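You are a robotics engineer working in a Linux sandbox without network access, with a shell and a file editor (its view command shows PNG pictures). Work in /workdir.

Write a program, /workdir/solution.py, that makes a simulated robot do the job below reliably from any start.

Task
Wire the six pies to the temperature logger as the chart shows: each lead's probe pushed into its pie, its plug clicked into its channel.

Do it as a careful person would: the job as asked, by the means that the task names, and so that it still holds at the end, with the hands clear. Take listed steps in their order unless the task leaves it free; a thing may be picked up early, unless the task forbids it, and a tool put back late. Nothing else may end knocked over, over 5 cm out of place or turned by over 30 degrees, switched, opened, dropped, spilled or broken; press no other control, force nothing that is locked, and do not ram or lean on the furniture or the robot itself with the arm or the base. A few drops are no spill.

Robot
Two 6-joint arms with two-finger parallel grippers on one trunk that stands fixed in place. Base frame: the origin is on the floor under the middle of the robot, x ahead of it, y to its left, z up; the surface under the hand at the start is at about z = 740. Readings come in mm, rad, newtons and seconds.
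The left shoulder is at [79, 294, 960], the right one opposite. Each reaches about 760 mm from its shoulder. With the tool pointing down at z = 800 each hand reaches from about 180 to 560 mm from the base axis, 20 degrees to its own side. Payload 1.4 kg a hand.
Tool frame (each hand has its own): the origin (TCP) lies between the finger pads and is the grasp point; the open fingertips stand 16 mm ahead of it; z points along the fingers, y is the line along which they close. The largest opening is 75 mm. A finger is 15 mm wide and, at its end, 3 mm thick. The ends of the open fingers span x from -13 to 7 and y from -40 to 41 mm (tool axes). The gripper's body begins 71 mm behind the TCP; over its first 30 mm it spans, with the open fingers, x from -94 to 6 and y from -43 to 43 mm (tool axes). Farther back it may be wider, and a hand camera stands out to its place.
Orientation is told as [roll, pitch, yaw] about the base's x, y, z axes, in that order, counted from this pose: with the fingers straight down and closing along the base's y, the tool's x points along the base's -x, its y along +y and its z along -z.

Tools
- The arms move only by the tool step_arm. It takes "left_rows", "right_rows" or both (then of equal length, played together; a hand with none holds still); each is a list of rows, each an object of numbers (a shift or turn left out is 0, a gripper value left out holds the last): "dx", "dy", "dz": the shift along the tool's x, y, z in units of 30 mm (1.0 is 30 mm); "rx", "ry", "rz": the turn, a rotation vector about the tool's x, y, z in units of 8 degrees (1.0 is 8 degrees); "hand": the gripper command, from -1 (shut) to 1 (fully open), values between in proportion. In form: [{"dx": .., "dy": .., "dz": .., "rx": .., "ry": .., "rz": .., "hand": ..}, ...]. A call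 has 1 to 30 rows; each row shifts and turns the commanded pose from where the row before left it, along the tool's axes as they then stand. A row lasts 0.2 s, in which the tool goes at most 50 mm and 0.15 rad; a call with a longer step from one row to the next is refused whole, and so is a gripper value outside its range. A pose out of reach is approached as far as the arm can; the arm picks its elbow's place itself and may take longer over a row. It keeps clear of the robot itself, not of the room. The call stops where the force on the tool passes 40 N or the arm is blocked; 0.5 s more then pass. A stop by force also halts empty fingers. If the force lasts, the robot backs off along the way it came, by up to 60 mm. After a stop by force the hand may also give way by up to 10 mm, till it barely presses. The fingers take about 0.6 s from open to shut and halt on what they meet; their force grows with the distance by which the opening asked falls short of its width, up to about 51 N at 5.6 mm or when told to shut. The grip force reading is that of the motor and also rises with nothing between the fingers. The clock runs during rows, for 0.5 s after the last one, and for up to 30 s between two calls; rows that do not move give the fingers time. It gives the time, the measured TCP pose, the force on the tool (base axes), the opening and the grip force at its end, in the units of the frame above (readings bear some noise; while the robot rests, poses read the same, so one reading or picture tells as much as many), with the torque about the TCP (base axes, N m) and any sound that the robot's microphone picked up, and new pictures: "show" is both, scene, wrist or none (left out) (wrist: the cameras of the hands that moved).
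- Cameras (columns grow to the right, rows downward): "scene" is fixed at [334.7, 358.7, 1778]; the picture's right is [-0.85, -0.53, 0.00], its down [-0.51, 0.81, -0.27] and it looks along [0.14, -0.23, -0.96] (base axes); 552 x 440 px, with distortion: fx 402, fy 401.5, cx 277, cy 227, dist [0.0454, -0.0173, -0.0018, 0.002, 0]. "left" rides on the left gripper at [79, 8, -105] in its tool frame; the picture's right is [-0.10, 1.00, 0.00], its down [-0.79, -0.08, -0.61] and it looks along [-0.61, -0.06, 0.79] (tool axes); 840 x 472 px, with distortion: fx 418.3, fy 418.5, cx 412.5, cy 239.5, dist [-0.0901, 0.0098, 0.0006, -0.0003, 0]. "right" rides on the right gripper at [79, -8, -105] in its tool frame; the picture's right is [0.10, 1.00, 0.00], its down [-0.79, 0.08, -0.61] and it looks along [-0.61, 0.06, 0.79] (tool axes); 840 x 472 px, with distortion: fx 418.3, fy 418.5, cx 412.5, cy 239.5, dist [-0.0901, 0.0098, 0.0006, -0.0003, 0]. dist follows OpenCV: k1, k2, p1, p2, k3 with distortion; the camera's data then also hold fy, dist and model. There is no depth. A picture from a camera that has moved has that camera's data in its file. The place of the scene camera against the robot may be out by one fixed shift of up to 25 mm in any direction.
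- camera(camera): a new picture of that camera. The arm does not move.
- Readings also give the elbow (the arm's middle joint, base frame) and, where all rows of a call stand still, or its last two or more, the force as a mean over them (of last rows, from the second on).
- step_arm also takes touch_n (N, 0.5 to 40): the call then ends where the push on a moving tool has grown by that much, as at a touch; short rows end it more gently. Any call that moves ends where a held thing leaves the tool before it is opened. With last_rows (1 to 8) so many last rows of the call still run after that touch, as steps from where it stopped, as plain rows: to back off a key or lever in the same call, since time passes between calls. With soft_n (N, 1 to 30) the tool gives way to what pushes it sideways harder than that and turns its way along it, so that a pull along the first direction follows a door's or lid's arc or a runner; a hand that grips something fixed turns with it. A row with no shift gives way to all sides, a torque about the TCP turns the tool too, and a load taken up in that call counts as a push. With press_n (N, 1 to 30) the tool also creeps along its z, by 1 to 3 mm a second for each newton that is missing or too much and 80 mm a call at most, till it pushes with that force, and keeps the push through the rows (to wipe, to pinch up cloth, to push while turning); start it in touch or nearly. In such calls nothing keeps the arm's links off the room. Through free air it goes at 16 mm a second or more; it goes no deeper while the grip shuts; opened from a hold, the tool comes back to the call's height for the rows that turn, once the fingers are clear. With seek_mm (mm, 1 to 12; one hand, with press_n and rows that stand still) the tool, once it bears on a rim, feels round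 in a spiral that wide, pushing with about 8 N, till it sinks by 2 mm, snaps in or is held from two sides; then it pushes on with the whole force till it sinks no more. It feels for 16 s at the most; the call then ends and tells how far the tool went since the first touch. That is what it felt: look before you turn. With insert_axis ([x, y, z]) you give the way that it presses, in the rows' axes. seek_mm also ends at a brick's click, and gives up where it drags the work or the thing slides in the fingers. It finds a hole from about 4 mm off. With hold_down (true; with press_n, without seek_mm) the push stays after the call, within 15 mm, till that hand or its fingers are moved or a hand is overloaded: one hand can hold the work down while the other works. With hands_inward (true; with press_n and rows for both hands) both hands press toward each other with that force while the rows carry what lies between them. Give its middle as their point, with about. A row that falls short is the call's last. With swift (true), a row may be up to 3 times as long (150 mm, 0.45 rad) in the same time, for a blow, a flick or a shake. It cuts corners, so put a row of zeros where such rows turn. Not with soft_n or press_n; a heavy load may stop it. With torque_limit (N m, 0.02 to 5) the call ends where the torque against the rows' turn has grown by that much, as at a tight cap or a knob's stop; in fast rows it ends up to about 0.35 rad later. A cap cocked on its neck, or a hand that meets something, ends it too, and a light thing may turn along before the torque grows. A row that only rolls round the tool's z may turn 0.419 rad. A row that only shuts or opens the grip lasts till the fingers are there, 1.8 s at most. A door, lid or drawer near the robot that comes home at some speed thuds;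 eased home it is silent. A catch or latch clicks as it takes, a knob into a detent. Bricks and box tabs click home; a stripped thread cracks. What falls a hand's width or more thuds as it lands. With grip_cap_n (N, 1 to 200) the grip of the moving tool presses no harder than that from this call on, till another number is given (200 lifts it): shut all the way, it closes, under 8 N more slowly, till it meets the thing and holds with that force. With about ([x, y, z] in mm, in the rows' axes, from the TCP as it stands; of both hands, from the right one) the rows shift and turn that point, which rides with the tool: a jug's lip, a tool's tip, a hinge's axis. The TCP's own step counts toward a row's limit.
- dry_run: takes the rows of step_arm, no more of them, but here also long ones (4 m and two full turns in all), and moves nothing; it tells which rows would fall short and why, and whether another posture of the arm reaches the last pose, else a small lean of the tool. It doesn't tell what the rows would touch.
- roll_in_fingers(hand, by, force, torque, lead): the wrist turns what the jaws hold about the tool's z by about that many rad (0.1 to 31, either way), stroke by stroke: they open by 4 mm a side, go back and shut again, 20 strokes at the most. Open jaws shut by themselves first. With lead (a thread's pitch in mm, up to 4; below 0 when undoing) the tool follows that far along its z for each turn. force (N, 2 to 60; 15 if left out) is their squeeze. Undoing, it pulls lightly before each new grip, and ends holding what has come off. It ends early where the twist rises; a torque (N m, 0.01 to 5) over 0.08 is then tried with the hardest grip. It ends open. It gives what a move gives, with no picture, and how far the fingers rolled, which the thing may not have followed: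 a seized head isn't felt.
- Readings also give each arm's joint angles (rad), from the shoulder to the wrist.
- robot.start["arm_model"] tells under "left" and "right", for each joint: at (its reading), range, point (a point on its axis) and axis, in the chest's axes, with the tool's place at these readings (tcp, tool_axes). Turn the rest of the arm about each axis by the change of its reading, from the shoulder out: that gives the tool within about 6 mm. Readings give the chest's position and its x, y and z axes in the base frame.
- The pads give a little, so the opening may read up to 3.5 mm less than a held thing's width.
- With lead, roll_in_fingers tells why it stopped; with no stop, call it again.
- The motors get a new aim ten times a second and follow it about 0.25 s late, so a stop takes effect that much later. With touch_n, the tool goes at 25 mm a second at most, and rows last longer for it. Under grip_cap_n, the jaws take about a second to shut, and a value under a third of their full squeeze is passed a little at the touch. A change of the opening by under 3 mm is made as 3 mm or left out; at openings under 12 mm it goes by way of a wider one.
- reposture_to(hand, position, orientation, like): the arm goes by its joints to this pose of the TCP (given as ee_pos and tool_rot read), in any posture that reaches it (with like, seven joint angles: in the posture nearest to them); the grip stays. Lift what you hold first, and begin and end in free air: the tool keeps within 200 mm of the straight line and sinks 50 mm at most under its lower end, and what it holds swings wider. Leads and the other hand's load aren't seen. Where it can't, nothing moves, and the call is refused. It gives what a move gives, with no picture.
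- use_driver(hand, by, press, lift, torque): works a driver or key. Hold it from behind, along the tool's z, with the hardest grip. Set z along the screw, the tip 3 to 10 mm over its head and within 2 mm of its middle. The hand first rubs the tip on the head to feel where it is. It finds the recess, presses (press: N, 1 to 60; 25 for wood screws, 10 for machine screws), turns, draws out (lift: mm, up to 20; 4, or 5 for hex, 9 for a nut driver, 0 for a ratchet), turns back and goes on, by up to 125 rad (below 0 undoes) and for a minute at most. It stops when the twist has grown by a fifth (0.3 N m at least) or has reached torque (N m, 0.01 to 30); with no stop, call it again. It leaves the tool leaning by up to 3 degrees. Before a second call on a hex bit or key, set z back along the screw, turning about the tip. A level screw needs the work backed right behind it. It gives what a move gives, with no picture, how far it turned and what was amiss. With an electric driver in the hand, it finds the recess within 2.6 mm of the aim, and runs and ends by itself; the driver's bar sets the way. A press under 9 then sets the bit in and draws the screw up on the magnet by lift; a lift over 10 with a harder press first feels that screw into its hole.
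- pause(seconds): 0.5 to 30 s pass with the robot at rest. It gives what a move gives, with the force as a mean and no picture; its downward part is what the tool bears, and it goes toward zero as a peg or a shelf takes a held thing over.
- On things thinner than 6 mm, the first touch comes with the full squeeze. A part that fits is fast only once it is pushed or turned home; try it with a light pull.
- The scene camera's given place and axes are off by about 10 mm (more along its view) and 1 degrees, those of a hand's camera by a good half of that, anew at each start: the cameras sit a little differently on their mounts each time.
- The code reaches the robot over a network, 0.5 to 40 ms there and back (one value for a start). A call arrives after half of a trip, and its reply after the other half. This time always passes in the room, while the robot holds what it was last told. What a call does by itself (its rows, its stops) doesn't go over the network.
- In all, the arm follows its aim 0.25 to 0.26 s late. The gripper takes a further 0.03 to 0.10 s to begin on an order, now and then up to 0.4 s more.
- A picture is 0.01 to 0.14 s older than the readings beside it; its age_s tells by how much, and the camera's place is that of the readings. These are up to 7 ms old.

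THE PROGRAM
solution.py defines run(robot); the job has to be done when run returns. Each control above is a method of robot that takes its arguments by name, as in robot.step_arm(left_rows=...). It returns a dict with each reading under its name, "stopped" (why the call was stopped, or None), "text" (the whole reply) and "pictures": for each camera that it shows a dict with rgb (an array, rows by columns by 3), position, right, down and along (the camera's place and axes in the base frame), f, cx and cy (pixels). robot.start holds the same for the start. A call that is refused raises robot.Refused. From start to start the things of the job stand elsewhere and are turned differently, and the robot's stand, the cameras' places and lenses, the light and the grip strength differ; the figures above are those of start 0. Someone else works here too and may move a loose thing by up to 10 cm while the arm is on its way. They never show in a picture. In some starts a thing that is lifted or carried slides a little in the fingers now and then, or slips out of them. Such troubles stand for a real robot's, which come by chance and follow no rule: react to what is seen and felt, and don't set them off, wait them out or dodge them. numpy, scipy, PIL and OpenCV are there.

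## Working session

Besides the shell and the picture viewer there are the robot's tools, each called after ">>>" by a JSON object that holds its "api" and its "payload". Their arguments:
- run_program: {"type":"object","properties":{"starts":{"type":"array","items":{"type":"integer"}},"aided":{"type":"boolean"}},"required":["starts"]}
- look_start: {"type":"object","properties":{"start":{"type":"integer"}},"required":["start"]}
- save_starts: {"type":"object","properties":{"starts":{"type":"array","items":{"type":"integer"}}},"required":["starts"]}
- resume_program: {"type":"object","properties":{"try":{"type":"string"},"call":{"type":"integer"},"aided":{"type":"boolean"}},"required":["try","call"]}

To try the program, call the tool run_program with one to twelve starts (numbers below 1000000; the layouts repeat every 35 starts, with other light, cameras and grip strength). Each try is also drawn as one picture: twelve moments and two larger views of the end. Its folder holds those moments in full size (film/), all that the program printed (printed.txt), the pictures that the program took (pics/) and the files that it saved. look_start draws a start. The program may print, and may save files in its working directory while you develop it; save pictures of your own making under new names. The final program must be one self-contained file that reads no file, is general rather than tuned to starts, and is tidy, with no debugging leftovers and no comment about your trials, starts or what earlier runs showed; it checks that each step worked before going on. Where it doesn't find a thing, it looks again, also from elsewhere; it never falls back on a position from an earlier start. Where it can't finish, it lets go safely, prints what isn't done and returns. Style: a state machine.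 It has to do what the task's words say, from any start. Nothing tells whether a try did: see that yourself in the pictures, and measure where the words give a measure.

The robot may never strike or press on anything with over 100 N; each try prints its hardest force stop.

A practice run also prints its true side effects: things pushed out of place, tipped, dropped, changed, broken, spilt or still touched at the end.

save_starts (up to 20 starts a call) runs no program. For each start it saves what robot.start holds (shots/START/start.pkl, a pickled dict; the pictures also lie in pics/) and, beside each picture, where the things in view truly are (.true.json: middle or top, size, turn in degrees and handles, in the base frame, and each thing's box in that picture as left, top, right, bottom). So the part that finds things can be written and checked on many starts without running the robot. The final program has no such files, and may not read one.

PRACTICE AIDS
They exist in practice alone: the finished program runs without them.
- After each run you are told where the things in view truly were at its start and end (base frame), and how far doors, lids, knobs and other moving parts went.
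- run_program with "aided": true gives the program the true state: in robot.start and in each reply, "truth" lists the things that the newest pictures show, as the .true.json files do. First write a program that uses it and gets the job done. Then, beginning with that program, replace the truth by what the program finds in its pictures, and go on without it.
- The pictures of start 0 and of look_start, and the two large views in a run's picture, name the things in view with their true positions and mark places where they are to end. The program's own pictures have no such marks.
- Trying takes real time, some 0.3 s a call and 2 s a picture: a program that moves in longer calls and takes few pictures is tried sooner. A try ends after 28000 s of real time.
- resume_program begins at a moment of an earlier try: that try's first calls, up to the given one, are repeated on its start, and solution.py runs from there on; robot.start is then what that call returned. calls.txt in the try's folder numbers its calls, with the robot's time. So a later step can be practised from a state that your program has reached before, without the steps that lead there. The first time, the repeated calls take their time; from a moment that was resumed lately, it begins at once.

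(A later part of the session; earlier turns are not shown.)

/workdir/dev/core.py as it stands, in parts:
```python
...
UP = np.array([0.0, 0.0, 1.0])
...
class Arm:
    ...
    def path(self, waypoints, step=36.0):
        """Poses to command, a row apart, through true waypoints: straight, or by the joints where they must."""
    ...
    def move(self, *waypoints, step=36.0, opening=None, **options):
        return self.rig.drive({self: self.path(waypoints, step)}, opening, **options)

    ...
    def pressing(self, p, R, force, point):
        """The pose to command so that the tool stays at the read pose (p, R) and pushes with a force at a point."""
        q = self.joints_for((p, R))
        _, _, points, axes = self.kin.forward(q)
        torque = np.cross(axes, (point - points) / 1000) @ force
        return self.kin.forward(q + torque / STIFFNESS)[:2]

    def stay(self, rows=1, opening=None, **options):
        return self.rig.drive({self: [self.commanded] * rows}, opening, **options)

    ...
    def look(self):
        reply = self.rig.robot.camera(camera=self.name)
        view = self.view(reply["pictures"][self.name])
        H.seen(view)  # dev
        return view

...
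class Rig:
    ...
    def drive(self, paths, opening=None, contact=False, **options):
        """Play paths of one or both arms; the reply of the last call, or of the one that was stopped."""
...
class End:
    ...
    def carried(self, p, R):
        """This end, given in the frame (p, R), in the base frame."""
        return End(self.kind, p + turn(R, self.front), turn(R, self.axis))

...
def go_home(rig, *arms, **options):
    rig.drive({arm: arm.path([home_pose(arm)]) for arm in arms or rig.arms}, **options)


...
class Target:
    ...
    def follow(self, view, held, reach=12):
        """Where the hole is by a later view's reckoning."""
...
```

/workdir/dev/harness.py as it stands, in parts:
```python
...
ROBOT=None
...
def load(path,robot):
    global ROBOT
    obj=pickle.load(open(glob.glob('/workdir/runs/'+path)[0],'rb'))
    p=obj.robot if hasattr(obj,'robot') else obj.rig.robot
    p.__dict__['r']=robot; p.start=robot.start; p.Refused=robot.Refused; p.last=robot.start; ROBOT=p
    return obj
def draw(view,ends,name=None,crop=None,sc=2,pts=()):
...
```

```bash
cd /workdir && cat dev/p5_pick.py dev/p6_pivot.py dev/p7_insert.py dev/harness.py dev/build.py dev/mont.py
```

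```text
# ---------------------------------------------------------------- finding and picking up an end

GRIP = np.array([.5, 0, 16 - BODY_RADIUS])      # where the axis of a held end passes between the pads
LIGHT_GRIP, FULL_GRIP = 3, 200


def holding(arm):
    return 8.5 < arm.width < 13


def ends_in_view(rig, arm, colour, middle, half):
    furniture = [placed(box_corners(low, high), pose, 0) for pose, low, high in rig.boxes()[:3]]
    view = arm.look()
    ends = lying_ends(Sight(view, colour, furniture), middle, half)
    H.log("ends", colour, *[f"| {e.kind} {e.middle} {heading(-e.axis):.0f} q{e.quality:.2f} s{e.score:.2f} l{e.lead:.2f} f{e.filled:.2f} {e.sure}" for e in ends])  # dev
    H.draw(view, ends, "ends", sc=1)  # dev
    return ends


def hand_points(width):
    """Points all over a gripper and its camera, in the tool frame."""
    parts = hand_parts(width) + [box_corners((55, -25, -125), (100, 25, -85))]
    share = np.linspace(0, 1, 6)[:, None, None, None]
    return np.vstack([(share * part[:, None] + (1 - share) * part[None]).reshape(-1, 3) for part in parts])


def grasp_pose(end, tilt, roll):
    R = rot(np.multiply.outer(np.radians(roll), end.axis)) @ leaning(heading(-end.axis), tilt)
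    return end.grip - R @ GRIP, R


def plan_grasp(rig, arm, end, opening):
    """Tilt and roll with which the hand reaches a lying end clear of tin and logger; None if there are none."""
    tilt, roll = np.array(list(itertools.product((0, 8, 16, -10), (0, 7, -7, 14, -14, 20, -20))), float).T
    p, R = grasp_pose(end, tilt, roll)
    room = np.minimum(arm.reading_for(p, R)[3], arm.reading_for(p - 50 * R[..., 2], R)[3])
    gap = rig.clearance(p[:, None] + hand_points(opening) @ inverse(R)).min(1)
    cost = np.abs(roll) + .4 * np.abs(tilt) + 5 * np.maximum(0, 5 - gap) + 200 * np.maximum(0, .1 - room) + 1e3 * (room < .02)
    best = cost.argmin()
    H.log("grasp plan", tilt[best], roll[best], f"gap {gap[best]:.0f} room {room[best]:.2f}")  # dev
    return (tilt[best], roll[best]) if cost[best] < 100 else None


def seek(rig, arm, colour, kind, hint=None):
    """Look the table over for an end, first where it was last seen."""
    places = [np.array([x, rig.tin[1] + arm.side * y, AXIS_Z]) for x, y in
              ((370, 250), (370, 340), (480, 280), (270, 290), (450, 420), (300, 400), (250, 200), (520, 200))]
    if hint is not None:
        places.sort(key=lambda place: norm(place - hint))
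    for place in places:
        arm.move(viewpoint(arm, place, 330, 0, 0), opening=FULL_OPENING)
        ends = ends_in_view(rig, arm, colour, place, (200, 250))
        for end in sorted(ends, key=lambda end: end.kind != kind)[:2]:
            if end.kind == kind or not end.sure:
                arm.move(viewpoint(arm, end.middle, 260, np.clip(heading(-end.axis), -60, 60), 0, ahead=10))
                for close in ends_in_view(rig, arm, colour, end.middle, (75, 75)):
                    if close.kind == kind and close.sure:
                        return close
    raise Trouble("the %s %s is not found" % (colour, kind))


def refit(arm, colour, end, spans=(5, 5, 2)):
    """A lying end as a new picture shows it; Trouble if it is no longer there."""
    view = arm.look()
    sight, place = Sight(view, colour), level_end(end.kind, end.middle, heading(end.axis))
    found = sight.refine(place, sight.search(place, spans)[0], np.full(3, 9.0))
    H.log("refit", found.middle - end.middle, f"{heading(-found.axis):.1f} q{found.quality:.2f} seen{found.seen:.2f}")  # dev
    H.draw(view, [found], "refit", 100)  # dev
    if found.quality < .3:
        raise Trouble("the %s %s has moved" % (colour, end.kind))
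    return found


def in_hand(view, colour, held, spans, spread):
    """The held end, in the tool frame, as its hand's camera shows it."""
    sight, place = Sight(in_tool_frame(view), colour), near_held(held)
    found = sight.refine(place, sight.search(place, spans)[0], np.array(spread))
    H.log("in hand", found.grip, found.axis * 100, f"q{found.quality:.2f} seen{found.seen:.2f} w{view.width}")  # dev
    H.draw(sight.view, [found], "hand", 100)  # dev
    return found


def pick(rig, arm, colour, end, opening=24):
    """Take a lying end by the rear of its body; the end in the tool frame."""
    lean = plan_grasp(rig, arm, end, opening)
    if lean is None:
        raise Trouble("the %s %s lies where the hand cannot take it" % (colour, end.kind))

    def above(height):
        p, R = grasp_pose(end, *lean)
        return p - height * R[:, 2], R

    p, R = above(50)
    arm.move((p + 12 * end.axis, R), opening=opening)
    end = refit(arm, colour, end, (7, 7, 2))
    arm.move(above(12), step=15)
    end = refit(arm, colour, end, (3, 3, 1))
    for depth in range(-3, 14, 3):
        p, R = above(-depth)
        arm.nudge(p, R, free=depth < 0)
        if depth >= 0 and arm.pose[0][2] - p[2] > 2 and arm.force[2] > 1.5:
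            break
    p, R = arm.pose
    axis = end.axis @ R
    held = End(end.kind, GRIP + GRIP_TO_FRONT[end.kind] * axis, axis)
    in_hand(arm.look(), colour, held, (5, 0, 5, 0, 2), (9, .3, 9, .3, 9))  # dev
    arm.stay(opening=0, grip_cap_n=FULL_GRIP)
    H.log("gripped", arm.width, p - above(0)[0])  # dev
    if not holding(arm):
        raise Trouble("the fingers did not close on the %s %s alone" % (colour, end.kind))
    arm.move(above(20), (p + 90 * UP, R), step=20)
    axis = unit(axis * [1, 0, 1])
    held = End(end.kind, GRIP + GRIP_TO_FRONT[end.kind] * axis, axis)
    return in_hand(arm.look(), colour, held, (6, 0, 1, 0, 1), (9, .7, 2, .5, 2))


# ---------------------------------------------------------------- swinging an end in the fingers
#
# An end is picked up crosswise to the fingers, but it goes in upright. The other hand's
# fingertip swings it in a light grip; its swing is the angle from the fingers to its pin.

PUSHING_EDGE = np.array([6.0, 0, 5])     # the point of the shut fingers that bears on the pin
LEVER = 8.5                              # how far ahead of the body it bears


def swing_of(held):
    return np.degrees(np.arctan2(held.axis[0], held.axis[2]))


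def swung(held, swing):
    axis = about_y(swing) @ UP
    return End(held.kind, held.grip + GRIP_TO_FRONT[held.kind] * axis, axis)


def pusher_pose(holder, meeting, held, swing, wanted, back=0.0):
    """Pose of the other hand in which the edge of its shut fingers holds the pin at this swing."""
    push, along = about_y(wanted) @ [-1, 0, 0], np.array([0.0, holder.side, 0])
    R = np.c_[push, np.cross(along, push), along]
    contact = swung(held, swing).along(LEVER) + about_y(swing) @ [PIN_RADIUS[held.kind], 0, 0]
    return meeting[0] + meeting[1] @ (contact - R @ (PUSHING_EDGE + [0, 0, back])), meeting[1] @ R


def watching_pose(holder, pusher, meeting, held):
    across = heading(meeting[1][:, 1] * holder.side)
    return viewpoint(pusher, held.carried(*meeting).front, 250, across, 26, ahead=10)


def plan_meeting(rig, holder, held, wanted):
    """A pose of the holding hand, beside and above the tin, at which both arms have room."""
    pusher, s = rig.other(holder), holder.side
    options = np.array(list(itertools.product((-30, -70, 10), (130, 90, 170), (35, 45, 25), (20, 10, 30))), float)
    cost = np.abs(options - options[0]) @ [.001, .001, .002, .002]
    poses = [(np.array([rig.tin[0] + dx, rig.tin[1] + s * dy, 940]),
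              rot(np.radians(-20 * s) * about_z(-s * yaw)[:, 0]) @ leaning(-s * yaw, tilt)) for dx, dy, yaw, tilt in options]
    stack = lambda poses: [np.array(part) for part in zip(*poses)]
    room = holder.reading_for(*stack(poses))[3]
    for swing, back in ((110, 70), (110, 0), (wanted, 0)):
        room = np.minimum(room, pusher.reading_for(*stack([pusher_pose(holder, pose, held, swing, wanted + 15, back) for pose in poses]))[3])
    best = np.argmax(np.minimum(room, .2) - .3 * cost)
    H.log("meeting", options[best], f"room {room[best]:.2f}")  # dev
    return poses[best]


def watch(holder, pusher, colour, held):
    """The held end with its swing as the other hand's camera sees it from the side."""
    view = pusher.look()
    p, R = holder.pose
    view.pos, view.R = (view.pos - p) @ R, R.T @ view.R
    sight, place = Sight(view, colour, back=13), near_held(swung(held, 55))
    x = 2 * sight.search(lambda x: place(2 * x), (7, 7, 0, 12, 0))[0]
    x = x + sight.search(lambda dx: place(x + dx), (2, 2, 0, 3, 0))[0]
    found = sight.refine(place, x, np.array([20, 20, .5, 50, .3]))
    H.log("watch", found.grip - held.grip, f"swing {swing_of(found):.1f} q{found.quality:.2f} seen{found.seen:.2f}")  # dev
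    H.draw(view, [found], "watch", 70, 2)  # dev
    if found.quality < .35:
        raise Trouble("the held %s %s is not seen from the side" % (colour, held.kind))
    return swung(held, swing_of(found))


def loosen(arm):
    for _ in range(3):
        arm.stay(opening=0, grip_cap_n=LIGHT_GRIP)
        if arm.squeeze < 13:
            return
        arm.stay(2, opening=0, grip_cap_n=FULL_GRIP)
    raise Trouble("the grip does not loosen")


def pivot(rig, holder, colour, held, least, most):
    """Swing the held end to between least and most; the end in the tool frame."""
    pusher = rig.other(holder)
    wanted = min(least + 7, (least + most) / 2)
    meeting = plan_meeting(rig, holder, held, wanted)
    p, R = holder.pose
    holder.move((np.r_[p[:2], max(p[2], 880)], R), meeting)
    aim = wanted + holder.swing_bias
    for _ in range(4):
        meeting = holder.pose
        touch = lambda swing, back=0: pusher_pose(holder, meeting, held, swing, wanted + 15, back)
        start = swing_of(held) + 25
        pusher.move(touch(start, 90), touch(start, 30), opening=0)
        pusher.settle(*touch(start), tolerance=2, rounds=2)
        loosen(holder)
        H.draw(pusher.look(), [], "before", sc=1); H.draw(holder.look(), [], "own", sc=1)  # dev
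        reached = pushed = start
        for _ in range(6):
            pushed -= min(reached - aim, 40)
            pusher.nudge(*touch(pushed), free=False)
            (p, R), (edge_p, edge_R) = holder.pose, pusher.pose
            x, _, z = (edge_p + edge_R @ PUSHING_EDGE - p) @ R - held.grip
            reached = np.degrees(np.arctan2(x, z) - PIN_RADIUS[held.kind] / np.hypot(x, z))
            H.log(f"pushed {pushed:.0f} reached {reached:.0f} aim {aim:.0f} lever {np.hypot(x, z):.0f}", holder.force, holder.width, holder.squeeze)  # dev
            if reached < aim + 3:
                break
        H.draw(pusher.look(), [], "pushed", sc=1)  # dev
        holder.stay(opening=0, grip_cap_n=FULL_GRIP)
        pusher.move(touch(reached + 20), touch(reached + 20, 60), watching_pose(holder, pusher, meeting, held))
        held = watch(holder, pusher, colour, held)
        holder.swing_bias = np.clip(reached - swing_of(held), -25, 15)
        if swing_of(held) <= most:
            break
        aim = wanted + holder.swing_bias
    return held


# ---------------------------------------------------------------- putting an end into its hole

def upright_pose(held, tip, yaw):
    """Pose of the hand that holds an end upright with its tip at a point."""
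    R = leaning(yaw, swing_of(held))
    R = rot(np.cross(R @ held.axis, -UP)) @ R
    return tip - turn(R, held.tip), R


def best_yaw(arm, held, hole):
    """The compass direction of the hand that leaves the arm most room over a hole, and that room."""
    offsets = np.array([0, -8, 8, -16, 16])
    yaws = heading(hole - arm.base) + offsets
    room = np.min([arm.reading_for(*upright_pose(held, hole + height * UP, yaws))[3]
                   for height in (35, -PIN_LENGTH[held.kind] - 12)], 0)
    best = np.argmax(np.minimum(room, .15) - .002 * np.abs(offsets))
    return yaws[best], room[best]


def least_swing(arm, held, hole):
    for swing in range(22, 52, 3):
        if best_yaw(arm, swung(held, swing), hole)[1] > .08:
            break
    return swing


class Target:
    """A hole that is followed from picture to picture by the look of its surroundings."""

    STEP = .5

    def __init__(self, view, point, held):
        self.point = point
        self.reference = self.patch(view, held, 30)

    def patch(self, view, held, half):
        """The fine detail of the surface about the hole, and where hand and end leave it in view."""
        x, y, z = self.point
        grid = plane_grid(x - half, x + half + .1, y - half, y + half + .1, z, self.STEP)
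        pin = held.strip(in_tool_frame(view), np.array([[-40], [PIN_LENGTH[held.kind] + 1]]), [[-3.5, 3.5]])
        body = held.strip(in_tool_frame(view), np.array([[-40], [4]]), [[-7.5, 7.5]])
        hidden = hand_mask(view) | silhouette(in_tool_frame(view), [pin.reshape(-1, 3), body.reshape(-1, 3)])
        shown = 1 - np.float32(cv2.dilate(hidden, np.ones((5, 5))))
        level = np.log(view.rgb[..., 0] + np.float32(12))
        blur = lambda sigma: cv2.GaussianBlur(level * shown, (0, 0), sigma) / (cv2.GaussianBlur(shown, (0, 0), sigma) + 1e-3)
        detail, seen = view.sample(grid, np.dstack([blur(.8) - blur(5), shown]))
        weight = detail[..., 1] * seen
        return detail[..., 0] * weight, weight

    def follow(self, view, held, reach=12):
        """Where the hole is by a later view's reckoning."""
        (old, old_weight), (new, new_weight) = self.reference, self.patch(view, held, 30 + reach)
        overlap = lambda a, b: cv2.matchTemplate(a, b, cv2.TM_CCORR)
        match = overlap(new, old) / np.sqrt(overlap(new ** 2, old_weight) * overlap(new_weight, old ** 2) + 1e-3)
        match = cv2.resize(match, None, fx=5, fy=5, interpolation=cv2.INTER_CUBIC)
        shift = ((np.array(np.unravel_index(match.argmax(), match.shape)) + .5) / 5 - .5) * self.STEP - reach
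        ray = unit(self.point + np.r_[shift, 0] - view.pos)
        H.log("follow", shift, f"match {match.max():.2f}")  # dev
        return view.pos + ray * (ray @ (self.point - view.pos))


def sight_hole(rig, arm, view, index):
    """Where a hole is by this view's reckoning."""
    holes = rig.holes
    kind, first = ("pie", 0) if index < 6 else ("socket", 6)
    pixels = find_holes(view, kind, holes[index], (110, 110))
    found = view.on_plane(pixels, holes[index, 2]) if len(pixels) else np.zeros((0, 3))
    H.log("holes", [(k, (found[norm(found - holes[k]).argmin()] - holes[k])[:2].round(1).tolist()) for k in range(first, first + 6) if len(found) and norm(found - holes[k]).min() < 14])  # dev
    if not len(found) or norm(found - holes[index]).min() > 14:
        raise Trouble("the hole is not seen")
    shift = found[norm(found - holes[index]).argmin()] - holes[index]
    gaps = norm(holes[first:first + 6, None] + shift - found)
    view.holes = {first + k: pixels[gaps[k].argmin()] for k in range(6) if gaps[k].min() < 4}
    arm.sightings.append(view)
    rig.calibrate()
    ray = view.rays(view.holes[index])
    return view.pos + ray * (ray @ (rig.holes[index] - view.pos))


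def enter(rig, arm, colour, held, index):
    """Bring the tip of the held end into its hole; the hole's Target and the held end."""
    yaw = best_yaw(arm, held, rig.holes[index])[0]
    arm.move(upright_pose(held, rig.holes[index] + 80 * UP, yaw), upright_pose(held, rig.holes[index] + 25 * UP, yaw))
    view = arm.look()
    held = in_hand(view, colour, held, (5, 2, 1, 0, 1), (3, 1.5, 2, .7, 2))
    hole = sight_hole(rig, arm, view, index)
    arm.settle(*upright_pose(held, hole + 14 * UP, yaw), rounds=1)
    view = arm.look()
    held = in_hand(view, colour, held, (1, 0, 0, 0, 0), (1, .5, 1, .3, 1))
    hole = sight_hole(rig, arm, view, index)
    target = Target(view, hole, held)
    for attempt in range(6):
        for _ in range(4):
            arm.settle(*upright_pose(held, hole + 5 * UP, yaw), rounds=2)
            view = arm.look()
            hole = target.follow(view, held)
            error = held.carried(*arm.pose).tip - hole
            H.log("aim", error); H.draw(view, [held.carried(*arm.pose)], "aim", 60, 3, [hole])  # dev
            if norm(error[:2]) < .8:
                break
        arm.nudge(*upright_pose(held, hole - 5 * UP, yaw), free=False)
        view = arm.look()
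        hole = target.follow(view, held)
        tip = held.carried(*arm.pose).tip
        H.log("touch", tip - hole, arm.force); H.draw(view, [held.carried(*arm.pose)], "touch", 60, 3, [hole])  # dev
        if tip[2] < hole[2] - 3:
            return target, held
        resting = view.on_plane(view.project(tip), hole[2])
        H.log("resting", resting - hole)  # dev
        p, R = arm.pose
        held = End(held.kind, held.front + np.clip(resting - tip, -3, 3) @ R, held.axis)
        arm.nudge(p + 6 * UP, R, free=False)
    raise Trouble("the tip does not find its hole")
# development only: logging proxy + checkpoints
import pickle, time, glob, os, json
import numpy as np
np.set_printoptions(precision=1,suppress=True,linewidth=200)
class Proxy:
    def __init__(s,robot):
        s.__dict__['r']=robot; s.start=robot.start; s.Refused=robot.Refused; s.n=0; s.t=robot.start['t']; s.last=robot.start; s.truth={}; s.npic=0
        s.note(robot.start)
    def note(s,o):
        for t in o.get('truth',[]): s.truth[t['name']]=t
    def __getstate__(s): return dict(n=s.n,t=s.t,truth=s.truth,npic=s.npic)
    def __setstate__(s,d): s.__dict__.update(d)
    def __getattr__(s,name):
        if name.startswith('_') or name=='r': raise AttributeError(name)
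        def f(**k):
            o=getattr(s.r,name)(**k); s.n+=1; s.note(o)
            if 't' in o: s.t=o['t']; s.last=o
            with open('trace.txt','a') as fh:
                extra=[l for l in o['text'].split('\n') if not l.startswith(('left','right','chest','t:'))]
                kk={a:(len(b) if a.endswith('rows') else b) for a,b in k.items()}
                hs=[h for h in('left','right') if h+'_rows' in k]
                print(s.n,s.t,name,kk,*[f"{o[h+'_ee_pos']} F{o[h+'_force']} w{o[h+'_width']} g{o[h+'_gripper_force']}" for h in hs],*extra if name!='camera' else [],file=fh)
            return o
        return f
ROBOT=None
def log(*a):
    with open('log.txt','a') as fh: print(f'[{ROBOT.n} {ROBOT.t:.0f}]',*a,file=fh)
def wrap(robot):
    global ROBOT; ROBOT=Proxy(robot); return ROBOT
def save(obj,tag):
    os.makedirs('ck',exist_ok=True)
    for a in getattr(obj,'rig',obj).arms:
        for v in a.sightings: v.rgb=np.zeros((1,1,3),np.uint8)
    pickle.dump(obj,open(f'ck/{ROBOT.n}_{tag}.pkl','wb')); log('checkpoint',tag)
def load(path,robot):
    global ROBOT
    obj=pickle.load(open(glob.glob('/workdir/runs/'+path)[0],'rb'))
    p=obj.robot if hasattr(obj,'robot') else obj.rig.robot
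    p.__dict__['r']=robot; p.start=robot.start; p.Refused=robot.Refused; p.last=robot.start; ROBOT=p
    return obj
def draw(view,ends,name=None,crop=None,sc=2,pts=()):
    import cv2, core
    im=(255*(view.rgb[...,::-1]/255.)**.7).astype(np.uint8)
    im=cv2.resize(im,None,fx=sc,fy=sc,interpolation=cv2.INTER_CUBIC)
    P=lambda p:tuple(np.round((view.project(p)+.5)*sc*8-4).astype(int).tolist())
    for e,col in zip(ends,[(0,255,255),(255,0,255),(255,255,0),(0,0,255)]*3):
        L=core.BODY_LENGTH[e.kind]
        for s,t in [(0,5.5),(0,-5.5),(-L,5.5),(-L,-5.5),(-L/2,5.5),(-L/2,-5.5),(0,0),(core.PIN_LENGTH[e.kind],0)]:
            cv2.circle(im,P(e.strip(view,np.array(float(s)),np.array(float(t)))),12,col,-1,cv2.LINE_AA,3)
    for p in pts: cv2.circle(im,P(p),12,(0,255,0),-1,cv2.LINE_AA,3)
    if crop:
        c=(view.project(ends[0].front if len(ends) else pts[0])*sc).astype(int); h=crop*sc
        im=cv2.copyMakeBorder(im,h,h,h,h,0); c=np.clip(c,0,np.array(view.rgb.shape[1::-1])*sc); im=im[c[1]:c[1]+2*h,c[0]:c[0]+2*h]
    if name: os.makedirs('dbg',exist_ok=True); cv2.imwrite(f'dbg/{ROBOT.n:04d}_{name}.png',im)
    return im

def seen(view):
    import copy
    v=copy.copy(view); del v.rgb; v.arm=view.arm.name; v.mount=view.arm.camera_mount; v.n=ROBOT.n; v.tag=TAG
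    v.truth=ROBOT.last.get('truth'); v.tin,v.logger=view.arm.rig.tin,view.arm.rig.logger
    with open('views.pkl','ab') as fh: pickle.dump(v,fh)
TAG=''
def truth_end(colour,kind):
    t=ROBOT.truth.get(f'{colour} {kind}')
    return t and (t['centre'],t.get('yaw',0)+90,t.get('tilt'))
import glob
src=''.join(open(f).read() for f in sorted(glob.glob('/workdir/dev/p[0-9]*.py')))
open('/workdir/dev/core.py','w').write(src)
import sys,cv2,numpy as np
# mont.py out cols scale files...
out,cols,sc=sys.argv[1],int(sys.argv[2]),float(sys.argv[3])
ims=[]
for f in sys.argv[4:]:
    crop=None
    if '@' in f: f,c=f.split('@'); crop=list(map(int,c.split(',')))
    im=cv2.imread(f)
    if crop: im=im[crop[1]:crop[3],crop[0]:crop[2]]
    im=cv2.resize(im,None,fx=sc,fy=sc,interpolation=cv2.INTER_AREA if sc<1 else cv2.INTER_CUBIC)
    cv2.putText(im,f.split('/')[-1][:-4],(4,14),0,.5,(0,255,255),1)
    ims.append(im)
H=max(i.shape[0] for i in ims);W=max(i.shape[1] for i in ims)
ims=[cv2.copyMakeBorder(i,0,H-i.shape[0],0,W-i.shape[1],0) for i in ims]
while len(ims)%cols: ims.append(np.zeros_like(ims[0]))
cv2.imwrite(out,np.vstack([np.hstack(ims[i:i+cols]) for i in range(0,len(ims),cols)]))
```

View /workdir/runs/014_start1/film.png

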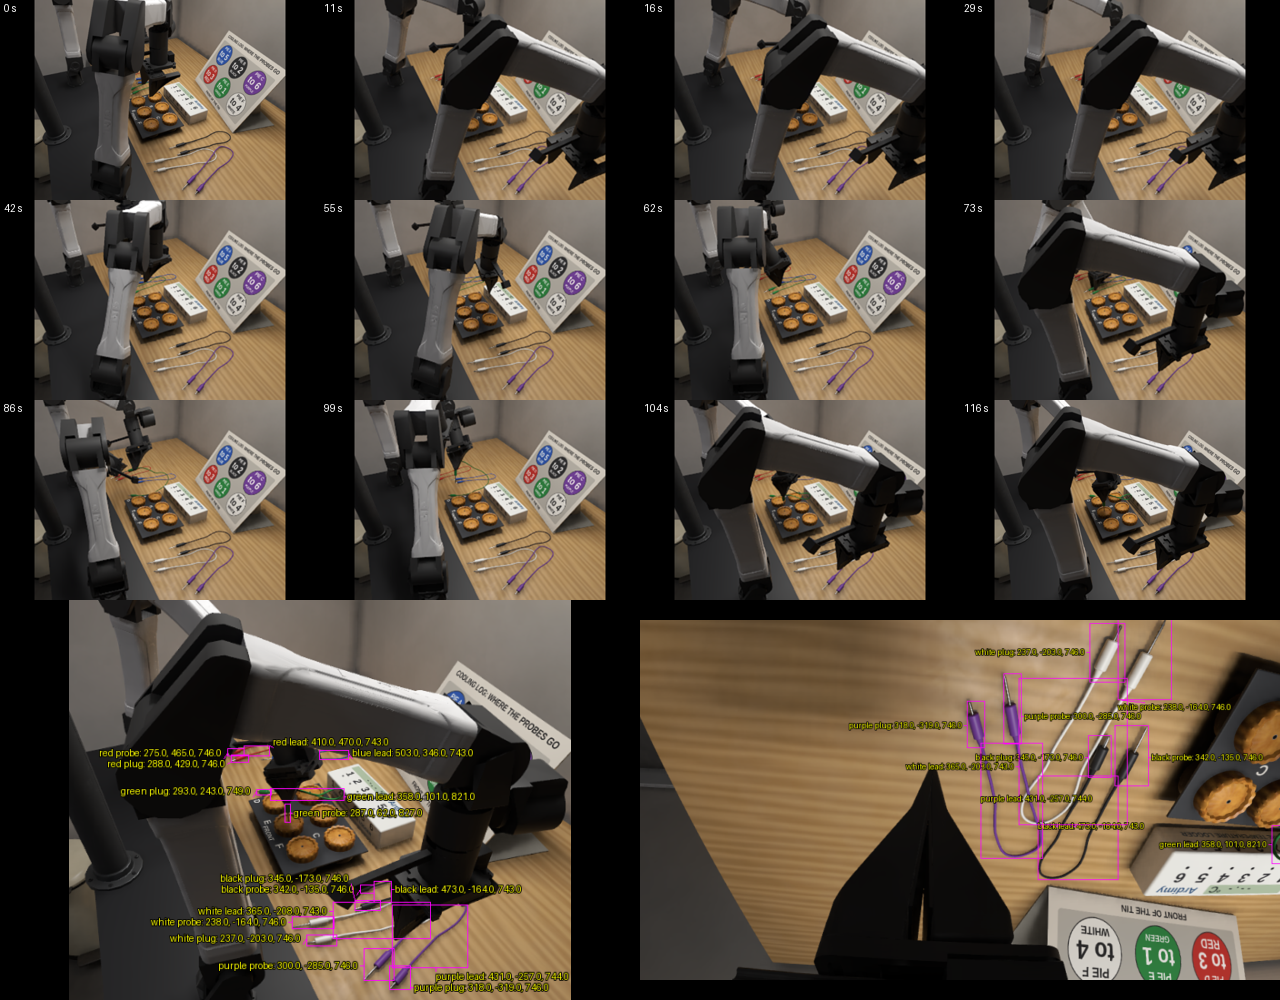

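```bash
cd /workdir && tail -32 runs/014_start1/log.txt | cut -c1-220; ls runs/014_start1/dbg | tail -20; cat > solution.py <<'E'
import sys; sys.path.insert(0,'/workdir/dev')
from core import *
import harness as H, time, os
def run(robot):
    rig=H.load('014_start1/ck/*_entered.pkl',robot)
    arm=rig.left; held=rig.held; target=rig.target
    p0,R0=arm.read_pose
    tip=held.carried(*arm.pose).tip
    hole=target.follow(arm.look(),held)
    print('start',tip-hole,arm.force)
    base=arm.commanded
    for k in range(1,12):
        r=rig.drive({arm:[(base[0]-3*k*UP,base[1])]*3},contact=True)
        v=arm.look(); hole=target.follow(v,held)
        tip=held.carried(*arm.pose).tip
        H.draw(v,[held.carried(*arm.pose)],'push',90,2,[hole])
        print(k,tip-hole,arm.read_pose[0]-p0,arm.force,r['stopped'],[l for l in r['text'].split('\n') if 'heard' in l],H.ROBOT.truth.get('green probe',{}).get('centre'))
        if arm.force[2]>16: break
E
```

```text
[88 90] nudge right asked [ -1.  -10.6 -21.7] left [ -1.7  -4.3 -10.3] F [0.5 1.6 1.6]
[88 90] pushed 78 reached 95 aim 34 lever 34 [ 0.5 -0.6 -0.8] 11.2 6.4
[89 92] nudge right asked [ 11.1 -19.9 -25.7] left [  4.7 -10.  -10.9] F [-0.7  0.2  0.9]
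[89 92] pushed 38 reached 64 aim 34 lever 34 [ 0.8 -0.1 -1.4] 11.2 4.2
[90 94] nudge right asked [ 20.3 -21.5 -12.5] left [ 5.8 -9.7 -5.6] F [-0.9 -1.  -0.2]
[90 94] pushed 7 reached 33 aim 34 lever 31 [ 0.7 -0.6 -0.7] 11.2 4.2
[94 99] watch [ 4.2 -0.1 -2.8] swing 19.4 q0.96 seen1.00
[95 103] checkpoint pivoted
[97 104] in hand [ 0.8 -0.2 13.4] [32.7 -0.3 94.5] q0.81 seen0.77 w10.4
[97 104] holes [(1, [1.6, 1.0]), (4, [1.3, 0.8]), (5, [1.6, 0.7])]
[98 106] nudge left asked [ -0.3   2.5 -12.1] left [ 0.6 -0.4  0.2] F [0.1 1.1 0.6]
[99 106] in hand [ 0.8 -0.3 13.2] [33.2 -0.3 94.3] q0.82 seen0.76 w10.4
[99 106] holes [(1, [0.5, 0.3]), (4, [0.3, 0.2]), (5, [0.4, 0.2])]
[100 107] nudge left asked [ 0.4 -0.6 -8.9] left [ 0.3 -0.5  0.1] F [ 0.9 -1.3  1.7]
[101 107] follow [-0.5 -0.8] match 0.99
[101 107] aim [0.4 1.4 4.7]
[102 109] nudge left asked [-0.3 -1.2  0.3] left [1.2 0.1 1. ] F [-1.4  1.9 -2.1]
[103 110] nudge left asked [1.2 0.1 1. ] left [-0.6  0.5  0.3] F [ 2.2 -2.5  0.2]
[104 110] follow [ 0.2 -0.7] match 0.98
[104 110] aim [ 0.3 -0.9  4.5]
[105 111] nudge left asked [-0.   0.7  0.5] left [ 0.9 -1.   1. ] F [-4.1  3.8 -1.5]
[106 112] nudge left asked [ 0.9 -1.   1. ] left [-1.3  0.2 -0.4] F [ 0.6 -0.1 -0.6]
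[107 112] follow [-0.2 -0.5] match 0.98
[107 112] aim [ 1.8 -0.2  5.6]
[108 113] nudge left asked [-1.6  0.3 -0.6] left [ 0.3  1.2 -0.6] F [ 1.  -0.8 -0.3]
[109 114] nudge left asked [ 0.3  1.2 -0.6] left [ 0.7 -1.2  0.7] F [-0.6  0.6  0.3]
[110 114] follow [-0.7 -0.4] match 0.98
[110 114] aim [-0.6  1.6  4.4]
[111 116] nudge left asked [ 0.2 -1.2 -9.5] left [ 0.1  0.7 -0.6] F [ 0.4 -0.5  0.5]
[112 116] follow [-0.4 -1.5] match 0.95
[112 116] touch [ 0.2 -0.2 -4.9] [ 0.4 -0.5  0.5]
[112 116] checkpoint entered
0067_ends.png
0069_ends.png
0071_refit.png
0073_refit.png
0077_hand.png
0080_hand.png
0086_before.png
0087_own.png
0091_pushed.png
0094_watch.png
0097_hand.png
0099_hand.png
0101_aim.png
0104_aim.png
0107_aim.png
0110_aim.png
0112_touch.png
```

>>> {"api": "resume_program", "payload": {"try": "014_start1", "call": 112, "aided": true}}

```text
start 1: the program ran to its end; ended at 129 s after 23 calls; force stops 0; side effects: lg green lead probe is still touched; lg green lead is still touched; picture: runs/015_start1/film.png
truly, at the start (base frame, mm): red lead middle [410.0, 470.0, 743.0]; red probe middle [275.0, 465.0, 746.0], turned -80.0 degrees; red plug middle [288.0, 429.0, 746.0], turned -80.0 degrees; blue lead middle [503.0, 339.0, 744.0]; blue probe middle [375.0, 387.0, 746.0], turned -102.0 degrees; blue plug middle [378.0, 345.0, 746.0], turned -106.0 degrees; green lead middle [436.0, 317.0, 743.0]; green probe middle [303.0, 304.0, 746.0], turned -76.0 degrees; green plug middle [317.0, 269.0, 746.0], turned -76.0 degrees; black lead middle [473.0, -164.0, 743.0]; black probe middle [342.0, -135.0, 746.0], turned -94.0 degrees; black plug middle [345.0, -173.0, 746.0], turned -94.0 degrees; white lead middle [365.0, -208.0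, 743.0]; white probe middle [238.0, -164.0, 746.0], turned -101.0 degrees; white plug middle [237.0, -203.0, 746.0], turned -101.0 degrees; purple lead middle [431.0, -257.0, 744.0]
truly, at the end (base frame, mm): red lead middle [410.0, 470.0, 743.0]; red plug middle [288.0, 429.0, 746.0], turned -80.0 degrees; blue lead middle [503.0, 346.0, 743.0]; green lead middle [359.0, 102.0, 816.0]; green probe middle [287.0, 61.0, 809.0], turned -153.0 degrees; green plug middle [293.0, 243.0, 750.0], turned 3.0 degrees; black lead middle [473.0, -164.0, 743.0]; black probe middle [342.0, -135.0, 746.0], turned -94.0 degrees; black plug middle [345.0, -173.0, 746.0], turned -94.0 degrees; white lead middle [365.0, -208.0, 743.0]; white probe middle [238.0, -164.0, 746.0], turned -101.0 degrees; white plug middle [237.0, -203.0, 746.0], turned -101.0 degrees; purple lead middle [431.0, -257.0, 744.0]; purple probe middle [300.0, -285.0, 746.0], turned -70.0 degrees; purple plug middle [318.0, -319.0, 746.0], turned -69.0 degrees; pie tin middle [322.0, 59.0, 766.0], turned -93.0 degrees
start [ 0.4 -0.2 -4.8] [ 0.4 -0.5  0.5]
1 [ 0.5 -0.2 -7.4] [ 0.4  0.4 -2.6] [ 0.4 -0.6 -0.9] None [] [287.0, 62.0, 824.0]
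2 [  0.7  -0.1 -10.8] [ 0.4  0.  -5.9] [ 0.5 -0.2  0.3] None [] [287.0, 62.0, 821.0]
3 [  0.3  -0.4 -12.8] [ 0.4  0.3 -8. ] [-0.4  0.   1.4] None [] [287.0, 61.0, 819.0]
4 [  0.6  -0.8 -13. ] [ 0.1  0.  -8.5] [0.  0.4 2.4] None [] [287.0, 61.0, 818.0]
5 [  0.6  -1.  -14.4] [-0.1 -0.4 -9.8] [-0.5  1.1  5.5] None [] [287.0, 62.0, 817.0]
6 [  0.5  -0.3 -18.9] [  0.1   0.1 -14.1] [-1.1  0.7  2.3] None [] [287.0, 62.0, 813.0]
7 [  0.7  -0.9 -20.3] [  0.1  -0.3 -15.7] [0.  0.4 4.6] None [] [287.0, 62.0, 812.0]
8 [  0.5  -0.8 -20.9] [  0.1   0.  -16.2] [-0.6  1.3  5.9] None [] [287.0, 62.0, 811.0]
9 [  0.8  -0.7 -21.5] [ -0.1  -0.1 -17. ] [-1.3  0.9  7.7] None [] [287.0, 62.0, 810.0]
10 [  0.9  -0.9 -22.4] [  0.1   0.1 -18.1] [-2.7  1.4  9.5] None [] [287.0, 61.0, 810.0]
11 [  1.2  -1.  -22.5] [  0.   -0.2 -18.4] [-2.7  1.7 11.2] None [] [287.0, 61.0, 809.0]
```

```bash
cd /workdir && ls runs/015_start1/dbg; python3 dev/mont.py /tmp/m.png 4 0.9 runs/015_start1/dbg/*push.png; cat runs/015_start1/trace.txt | cut -c1-200 | head -30; grep -o '"name": "green probe"[^}]*}' -r runs/015_start1/pics/*.json | tail -2; ls runs/015_start1 runs/015_start1/pics | head -30
```

```text
0115_push.png
0117_push.png
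0119_push.png
0121_push.png
0123_push.png
0125_push.png
0127_push.png
0129_push.png
0131_push.png
0133_push.png
0135_push.png
113 115.8 camera {'camera': 'left'}
114 117.0 step_arm {'left_rows': 3} [279.7, 48.5, 866.1] F[0.4, -0.6, -0.9] w10.4 g55.4
115 117.0 camera {'camera': 'left'}
116 118.2 step_arm {'left_rows': 3} [279.7, 48.1, 862.8] F[0.5, -0.2, 0.3] w10.4 g55.4
117 118.2 camera {'camera': 'left'}
118 119.4 step_arm {'left_rows': 3} [279.7, 48.4, 860.7] F[-0.4, 0.0, 1.4] w10.4 g54.6
119 119.4 camera {'camera': 'left'}
120 120.5 step_arm {'left_rows': 3} [279.4, 48.1, 860.2] F[0.0, 0.4, 2.4] w10.4 g54.9
121 120.5 camera {'camera': 'left'}
122 121.7 step_arm {'left_rows': 3} [279.2, 47.7, 858.9] F[-0.5, 1.1, 5.5] w10.4 g55.1
123 121.7 camera {'camera': 'left'}
124 122.9 step_arm {'left_rows': 3} [279.4, 48.2, 854.6] F[-1.1, 0.7, 2.3] w10.4 g55.1
125 122.9 camera {'camera': 'left'}
126 124.0 step_arm {'left_rows': 3} [279.4, 47.8, 853.0] F[0.0, 0.4, 4.6] w10.4 g54.8
127 124.0 camera {'camera': 'left'}
128 125.2 step_arm {'left_rows': 3} [279.4, 48.1, 852.5] F[-0.6, 1.3, 5.9] w10.4 g54.9
129 125.2 camera {'camera': 'left'}
130 126.4 step_arm {'left_rows': 3} [279.2, 48.0, 851.7] F[-1.3, 0.9, 7.7] w10.4 g55.1
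131 126.4 camera {'camera': 'left'}
132 127.6 step_arm {'left_rows': 3} [279.4, 48.2, 850.6] F[-2.7, 1.4, 9.5] w10.4 g54.7
133 127.6 camera {'camera': 'left'}
134 128.8 step_arm {'left_rows': 3} [279.3, 47.9, 850.3] F[-2.7, 1.7, 11.2] w10.4 g55.0
135 128.8 camera {'camera': 'left'}
runs/015_start1:
calls.txt
dbg
film
film.png
log.txt
pics
printed.txt
solution.py
trace.txt
views.pkl

runs/015_start1/pics:
131_left.json
131_left.png
132_left.json
132_left.png
135_left.json
135_left.png
137_left.json
137_left.png
139_left.json
139_left.png
141_left.json
141_left.png
143_left.json
143_left.png
145_left.json
145_left.png
148_left.json
```

View /tmp/m.png

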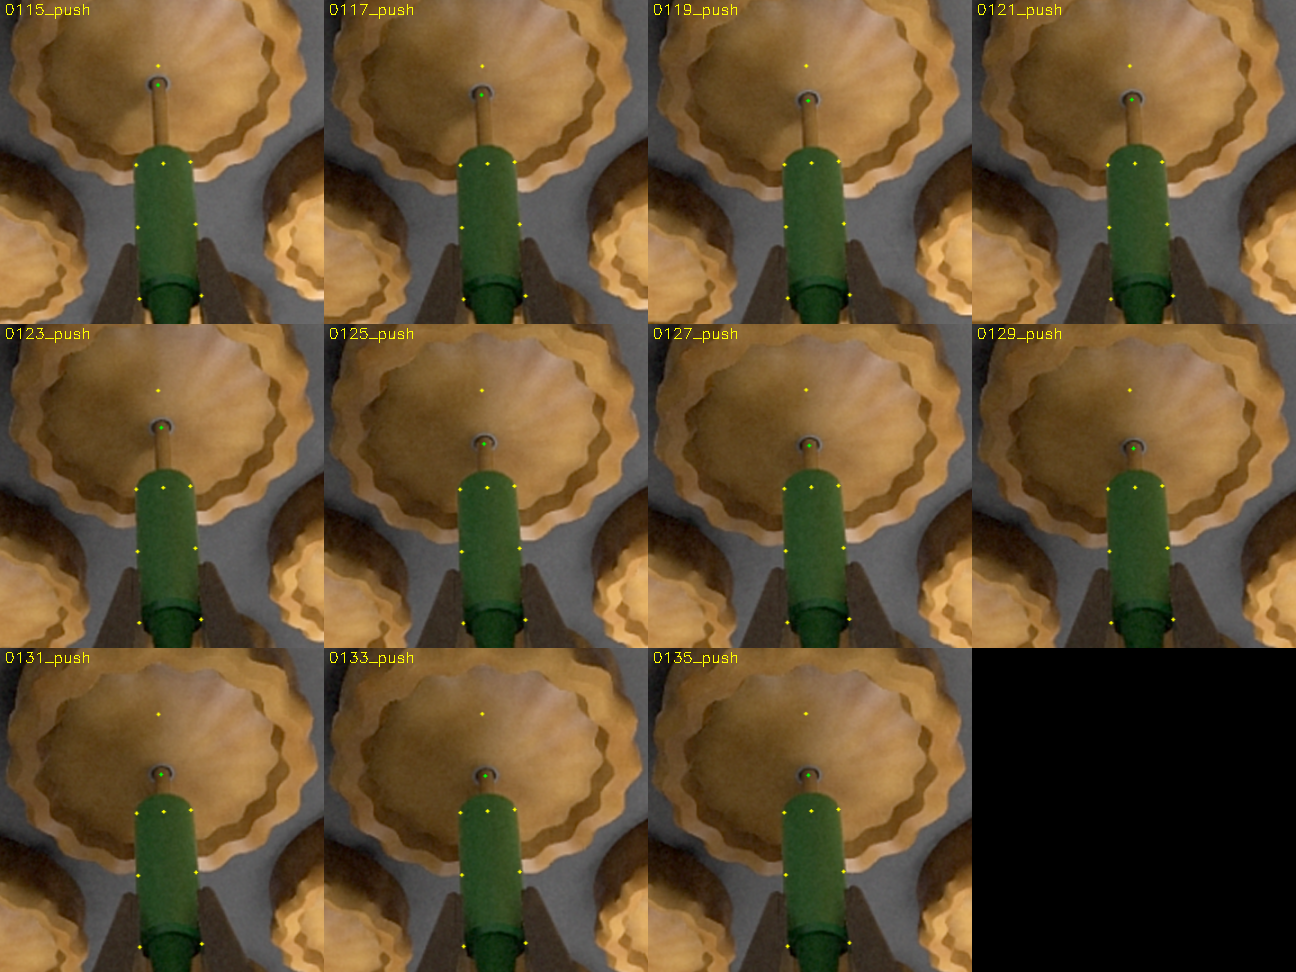

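```bash
cd /workdir && cat > solution.py <<'E'
import sys; sys.path.insert(0,'/workdir/dev')
from core import *
import harness as H, time, os
def run(robot):
    rig=H.load('014_start1/ck/*_entered.pkl',robot)
    arm=rig.left; held=rig.held; target=rig.target
    p0,R0=arm.read_pose
    hole=target.follow(arm.look(),held)
    for f in (4,8,12,16,20,24,28,32,15,5,0):
        p=np.r_[p0[:2],arm.read_pose[0][2]]
        r=rig.drive({arm:[arm.pressing(p-UP*(3 if f>0 else 0),R0,-UP*f,p+R0@held.tip)]*3},contact=True)
        v=arm.look(); hole=target.follow(v,held)
        tip=held.carried(*arm.pose).tip
        H.draw(v,[held.carried(*arm.pose)],'push',90,2,[hole])
        print(f,tip-hole,arm.read_pose[0]-p0,arm.force,r['stopped'],[l for l in r['text'].split('\n') if 'heard' in l],H.ROBOT.truth.get('green probe',{}).get('centre'))
    arm.stay(2,opening=24)
    p,R=arm.pose
    arm.move((p-25*R[:,2],R),(p-25*R[:,2]+[-40,0,40],R),step=15)
    v=arm.look(); H.draw(v,[],'after',sc=1)
    print(H.ROBOT.truth.get('green probe'))
    go_home(rig)
    print(H.ROBOT.truth.get('pie tin'))
E
```

```text
(no output)
```

>>> {"api": "resume_program", "payload": {"try": "014_start1", "call": 112, "aided": true}}

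```text
start 1: the program ran to its end; ended at 134 s after 27 calls; force stops 0; side effects: none; picture: runs/016_start1/film.png
truly, at the start (base frame, mm): red lead middle [410.0, 470.0, 743.0]; red probe middle [275.0, 465.0, 746.0], turned -80.0 degrees; red plug middle [288.0, 429.0, 746.0], turned -80.0 degrees; blue lead middle [503.0, 339.0, 744.0]; blue probe middle [375.0, 387.0, 746.0], turned -102.0 degrees; blue plug middle [378.0, 345.0, 746.0], turned -106.0 degrees; green lead middle [436.0, 317.0, 743.0]; green probe middle [303.0, 304.0, 746.0], turned -76.0 degrees; green plug middle [317.0, 269.0, 746.0], turned -76.0 degrees; black lead middle [473.0, -164.0, 743.0]; black probe middle [342.0, -135.0, 746.0], turned -94.0 degrees; black plug middle [345.0, -173.0, 746.0], turned -94.0 degrees; white lead middle [365.0, -208.0, 743.0]; white probe middle [238.0, -164.0, 746.0], turned -101.0 degrees; white plug middle [237.0, -203.0, 746.0], turned -101.0 degrees; purple lead middle [431.0, -257.0, 744.0]
truly, at the end (base frame, mm): red lead middle [410.0, 470.0, 743.0]; red probe middle [275.0, 465.0, 746.0], turned -80.0 degrees; red plug middle [288.0, 429.0, 746.0], turned -80.0 degrees; blue lead middle [503.0, 346.0, 743.0]; blue probe middle [375.0, 386.0, 746.0], turned -102.0 degrees; blue plug middle [377.0, 352.0, 746.0], turned -95.0 degrees; green lead middle [361.0, 115.0, 817.0]; green probe middle [287.0, 61.0, 798.0], turned -153.0 degrees; green plug middle [292.0, 243.0, 750.0], turned -35.0 degrees; black lead middle [473.0, -164.0, 743.0]; black probe middle [342.0, -135.0, 746.0], turned -94.0 degrees; black plug middle [345.0, -173.0, 746.0], turned -94.0 degrees; white lead middle [365.0, -208.0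, 743.0]; white probe middle [238.0, -164.0, 746.0], turned -101.0 degrees; white plug middle [237.0, -203.0, 746.0], turned -101.0 degrees; purple lead middle [431.0, -257.0, 744.0]
4 [ 0.3 -0.  -9.3] [-0.6  0.2 -4.9] [ 1.4 -1.2  1.4] None [] [287.0, 62.0, 822.0]
8 [  0.3   0.1 -17.3] [ -0.9   0.4 -13.4] [ 1.5 -2.5  2. ] None [] [287.0, 62.0, 814.0]
12 [  0.3  -0.2 -21.6] [ -2.1   0.1 -18.6] [ 0.5 -1.5  9.9] None [] [287.0, 61.0, 810.0]
16 [ -0.3   0.2 -32. ] [ -2.9   1.1 -30.4] [ 1.2 -1.8  9.1] None ['heard: snap'] [287.0, 61.0, 798.0]
20 [  0.1  -0.3 -32.6] [ -5.2   2.  -33.6] [ 0.3 -0.9 24. ] None [] [287.0, 61.0, 798.0]
24 [ -0.5  -1.5 -33. ] [ -6.9   3.4 -37.3] [-0.6 -1.  26.7] None [] [287.0, 61.0, 798.0]
28 [-13.    5.7 -46.7] [ -7.7   3.3 -38.3] [-0.7 -0.8 31.8] None [] [287.0, 61.0, 798.0]
32 [  3.1  13.  -43.7] [ -8.1   3.2 -39.1] [-0.6 -1.2 36. ] None [] [287.0, 61.0, 798.0]
15 [  1.2  -0.9 -34. ] [ -3.    0.5 -32.9] [-0.7 -0.2 22.4] None [] [287.0, 61.0, 798.0]
5 [  0.9  -1.2 -34. ] [ -0.8  -0.8 -30.1] [-1.9  1.4 11. ] None [] [287.0, 61.0, 798.0]
0 [  0.7  -0.9 -33.9] [ -0.1  -0.9 -28.8] [-1.   0.5  2.5] None [] [287.0, 61.0, 798.0]
{'name': 'green probe', 'centre': [287.0, 61.0, 798.0], 'size': [12.0, 12.0, 76.0], 'yaw': -153.0, 'tilt': 0, 'foot_top_z': [760.0, 836.0]}
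{'name': 'pie tin', 'centre': [322.0, 59.0, 766.0], 'size': [260.0, 180.0, 52.0], 'yaw': -93.0, 'tilt': 0, 'foot_top_z': [740.0, 792.0]}
```

```bash
cd /workdir; python3 dev/mont.py /tmp/m.png 4 0.8 runs/016_start1/dbg/*push.png; ls runs/016_start1/film
```

```text
00_116s.png
01_116s.png
02_123s.png
03_123s.png
04_123s.png
05_123s.png
06_130s.png
07_130s.png
08_130s.png
09_130s.png
10_134s.png
11_134s.png
```

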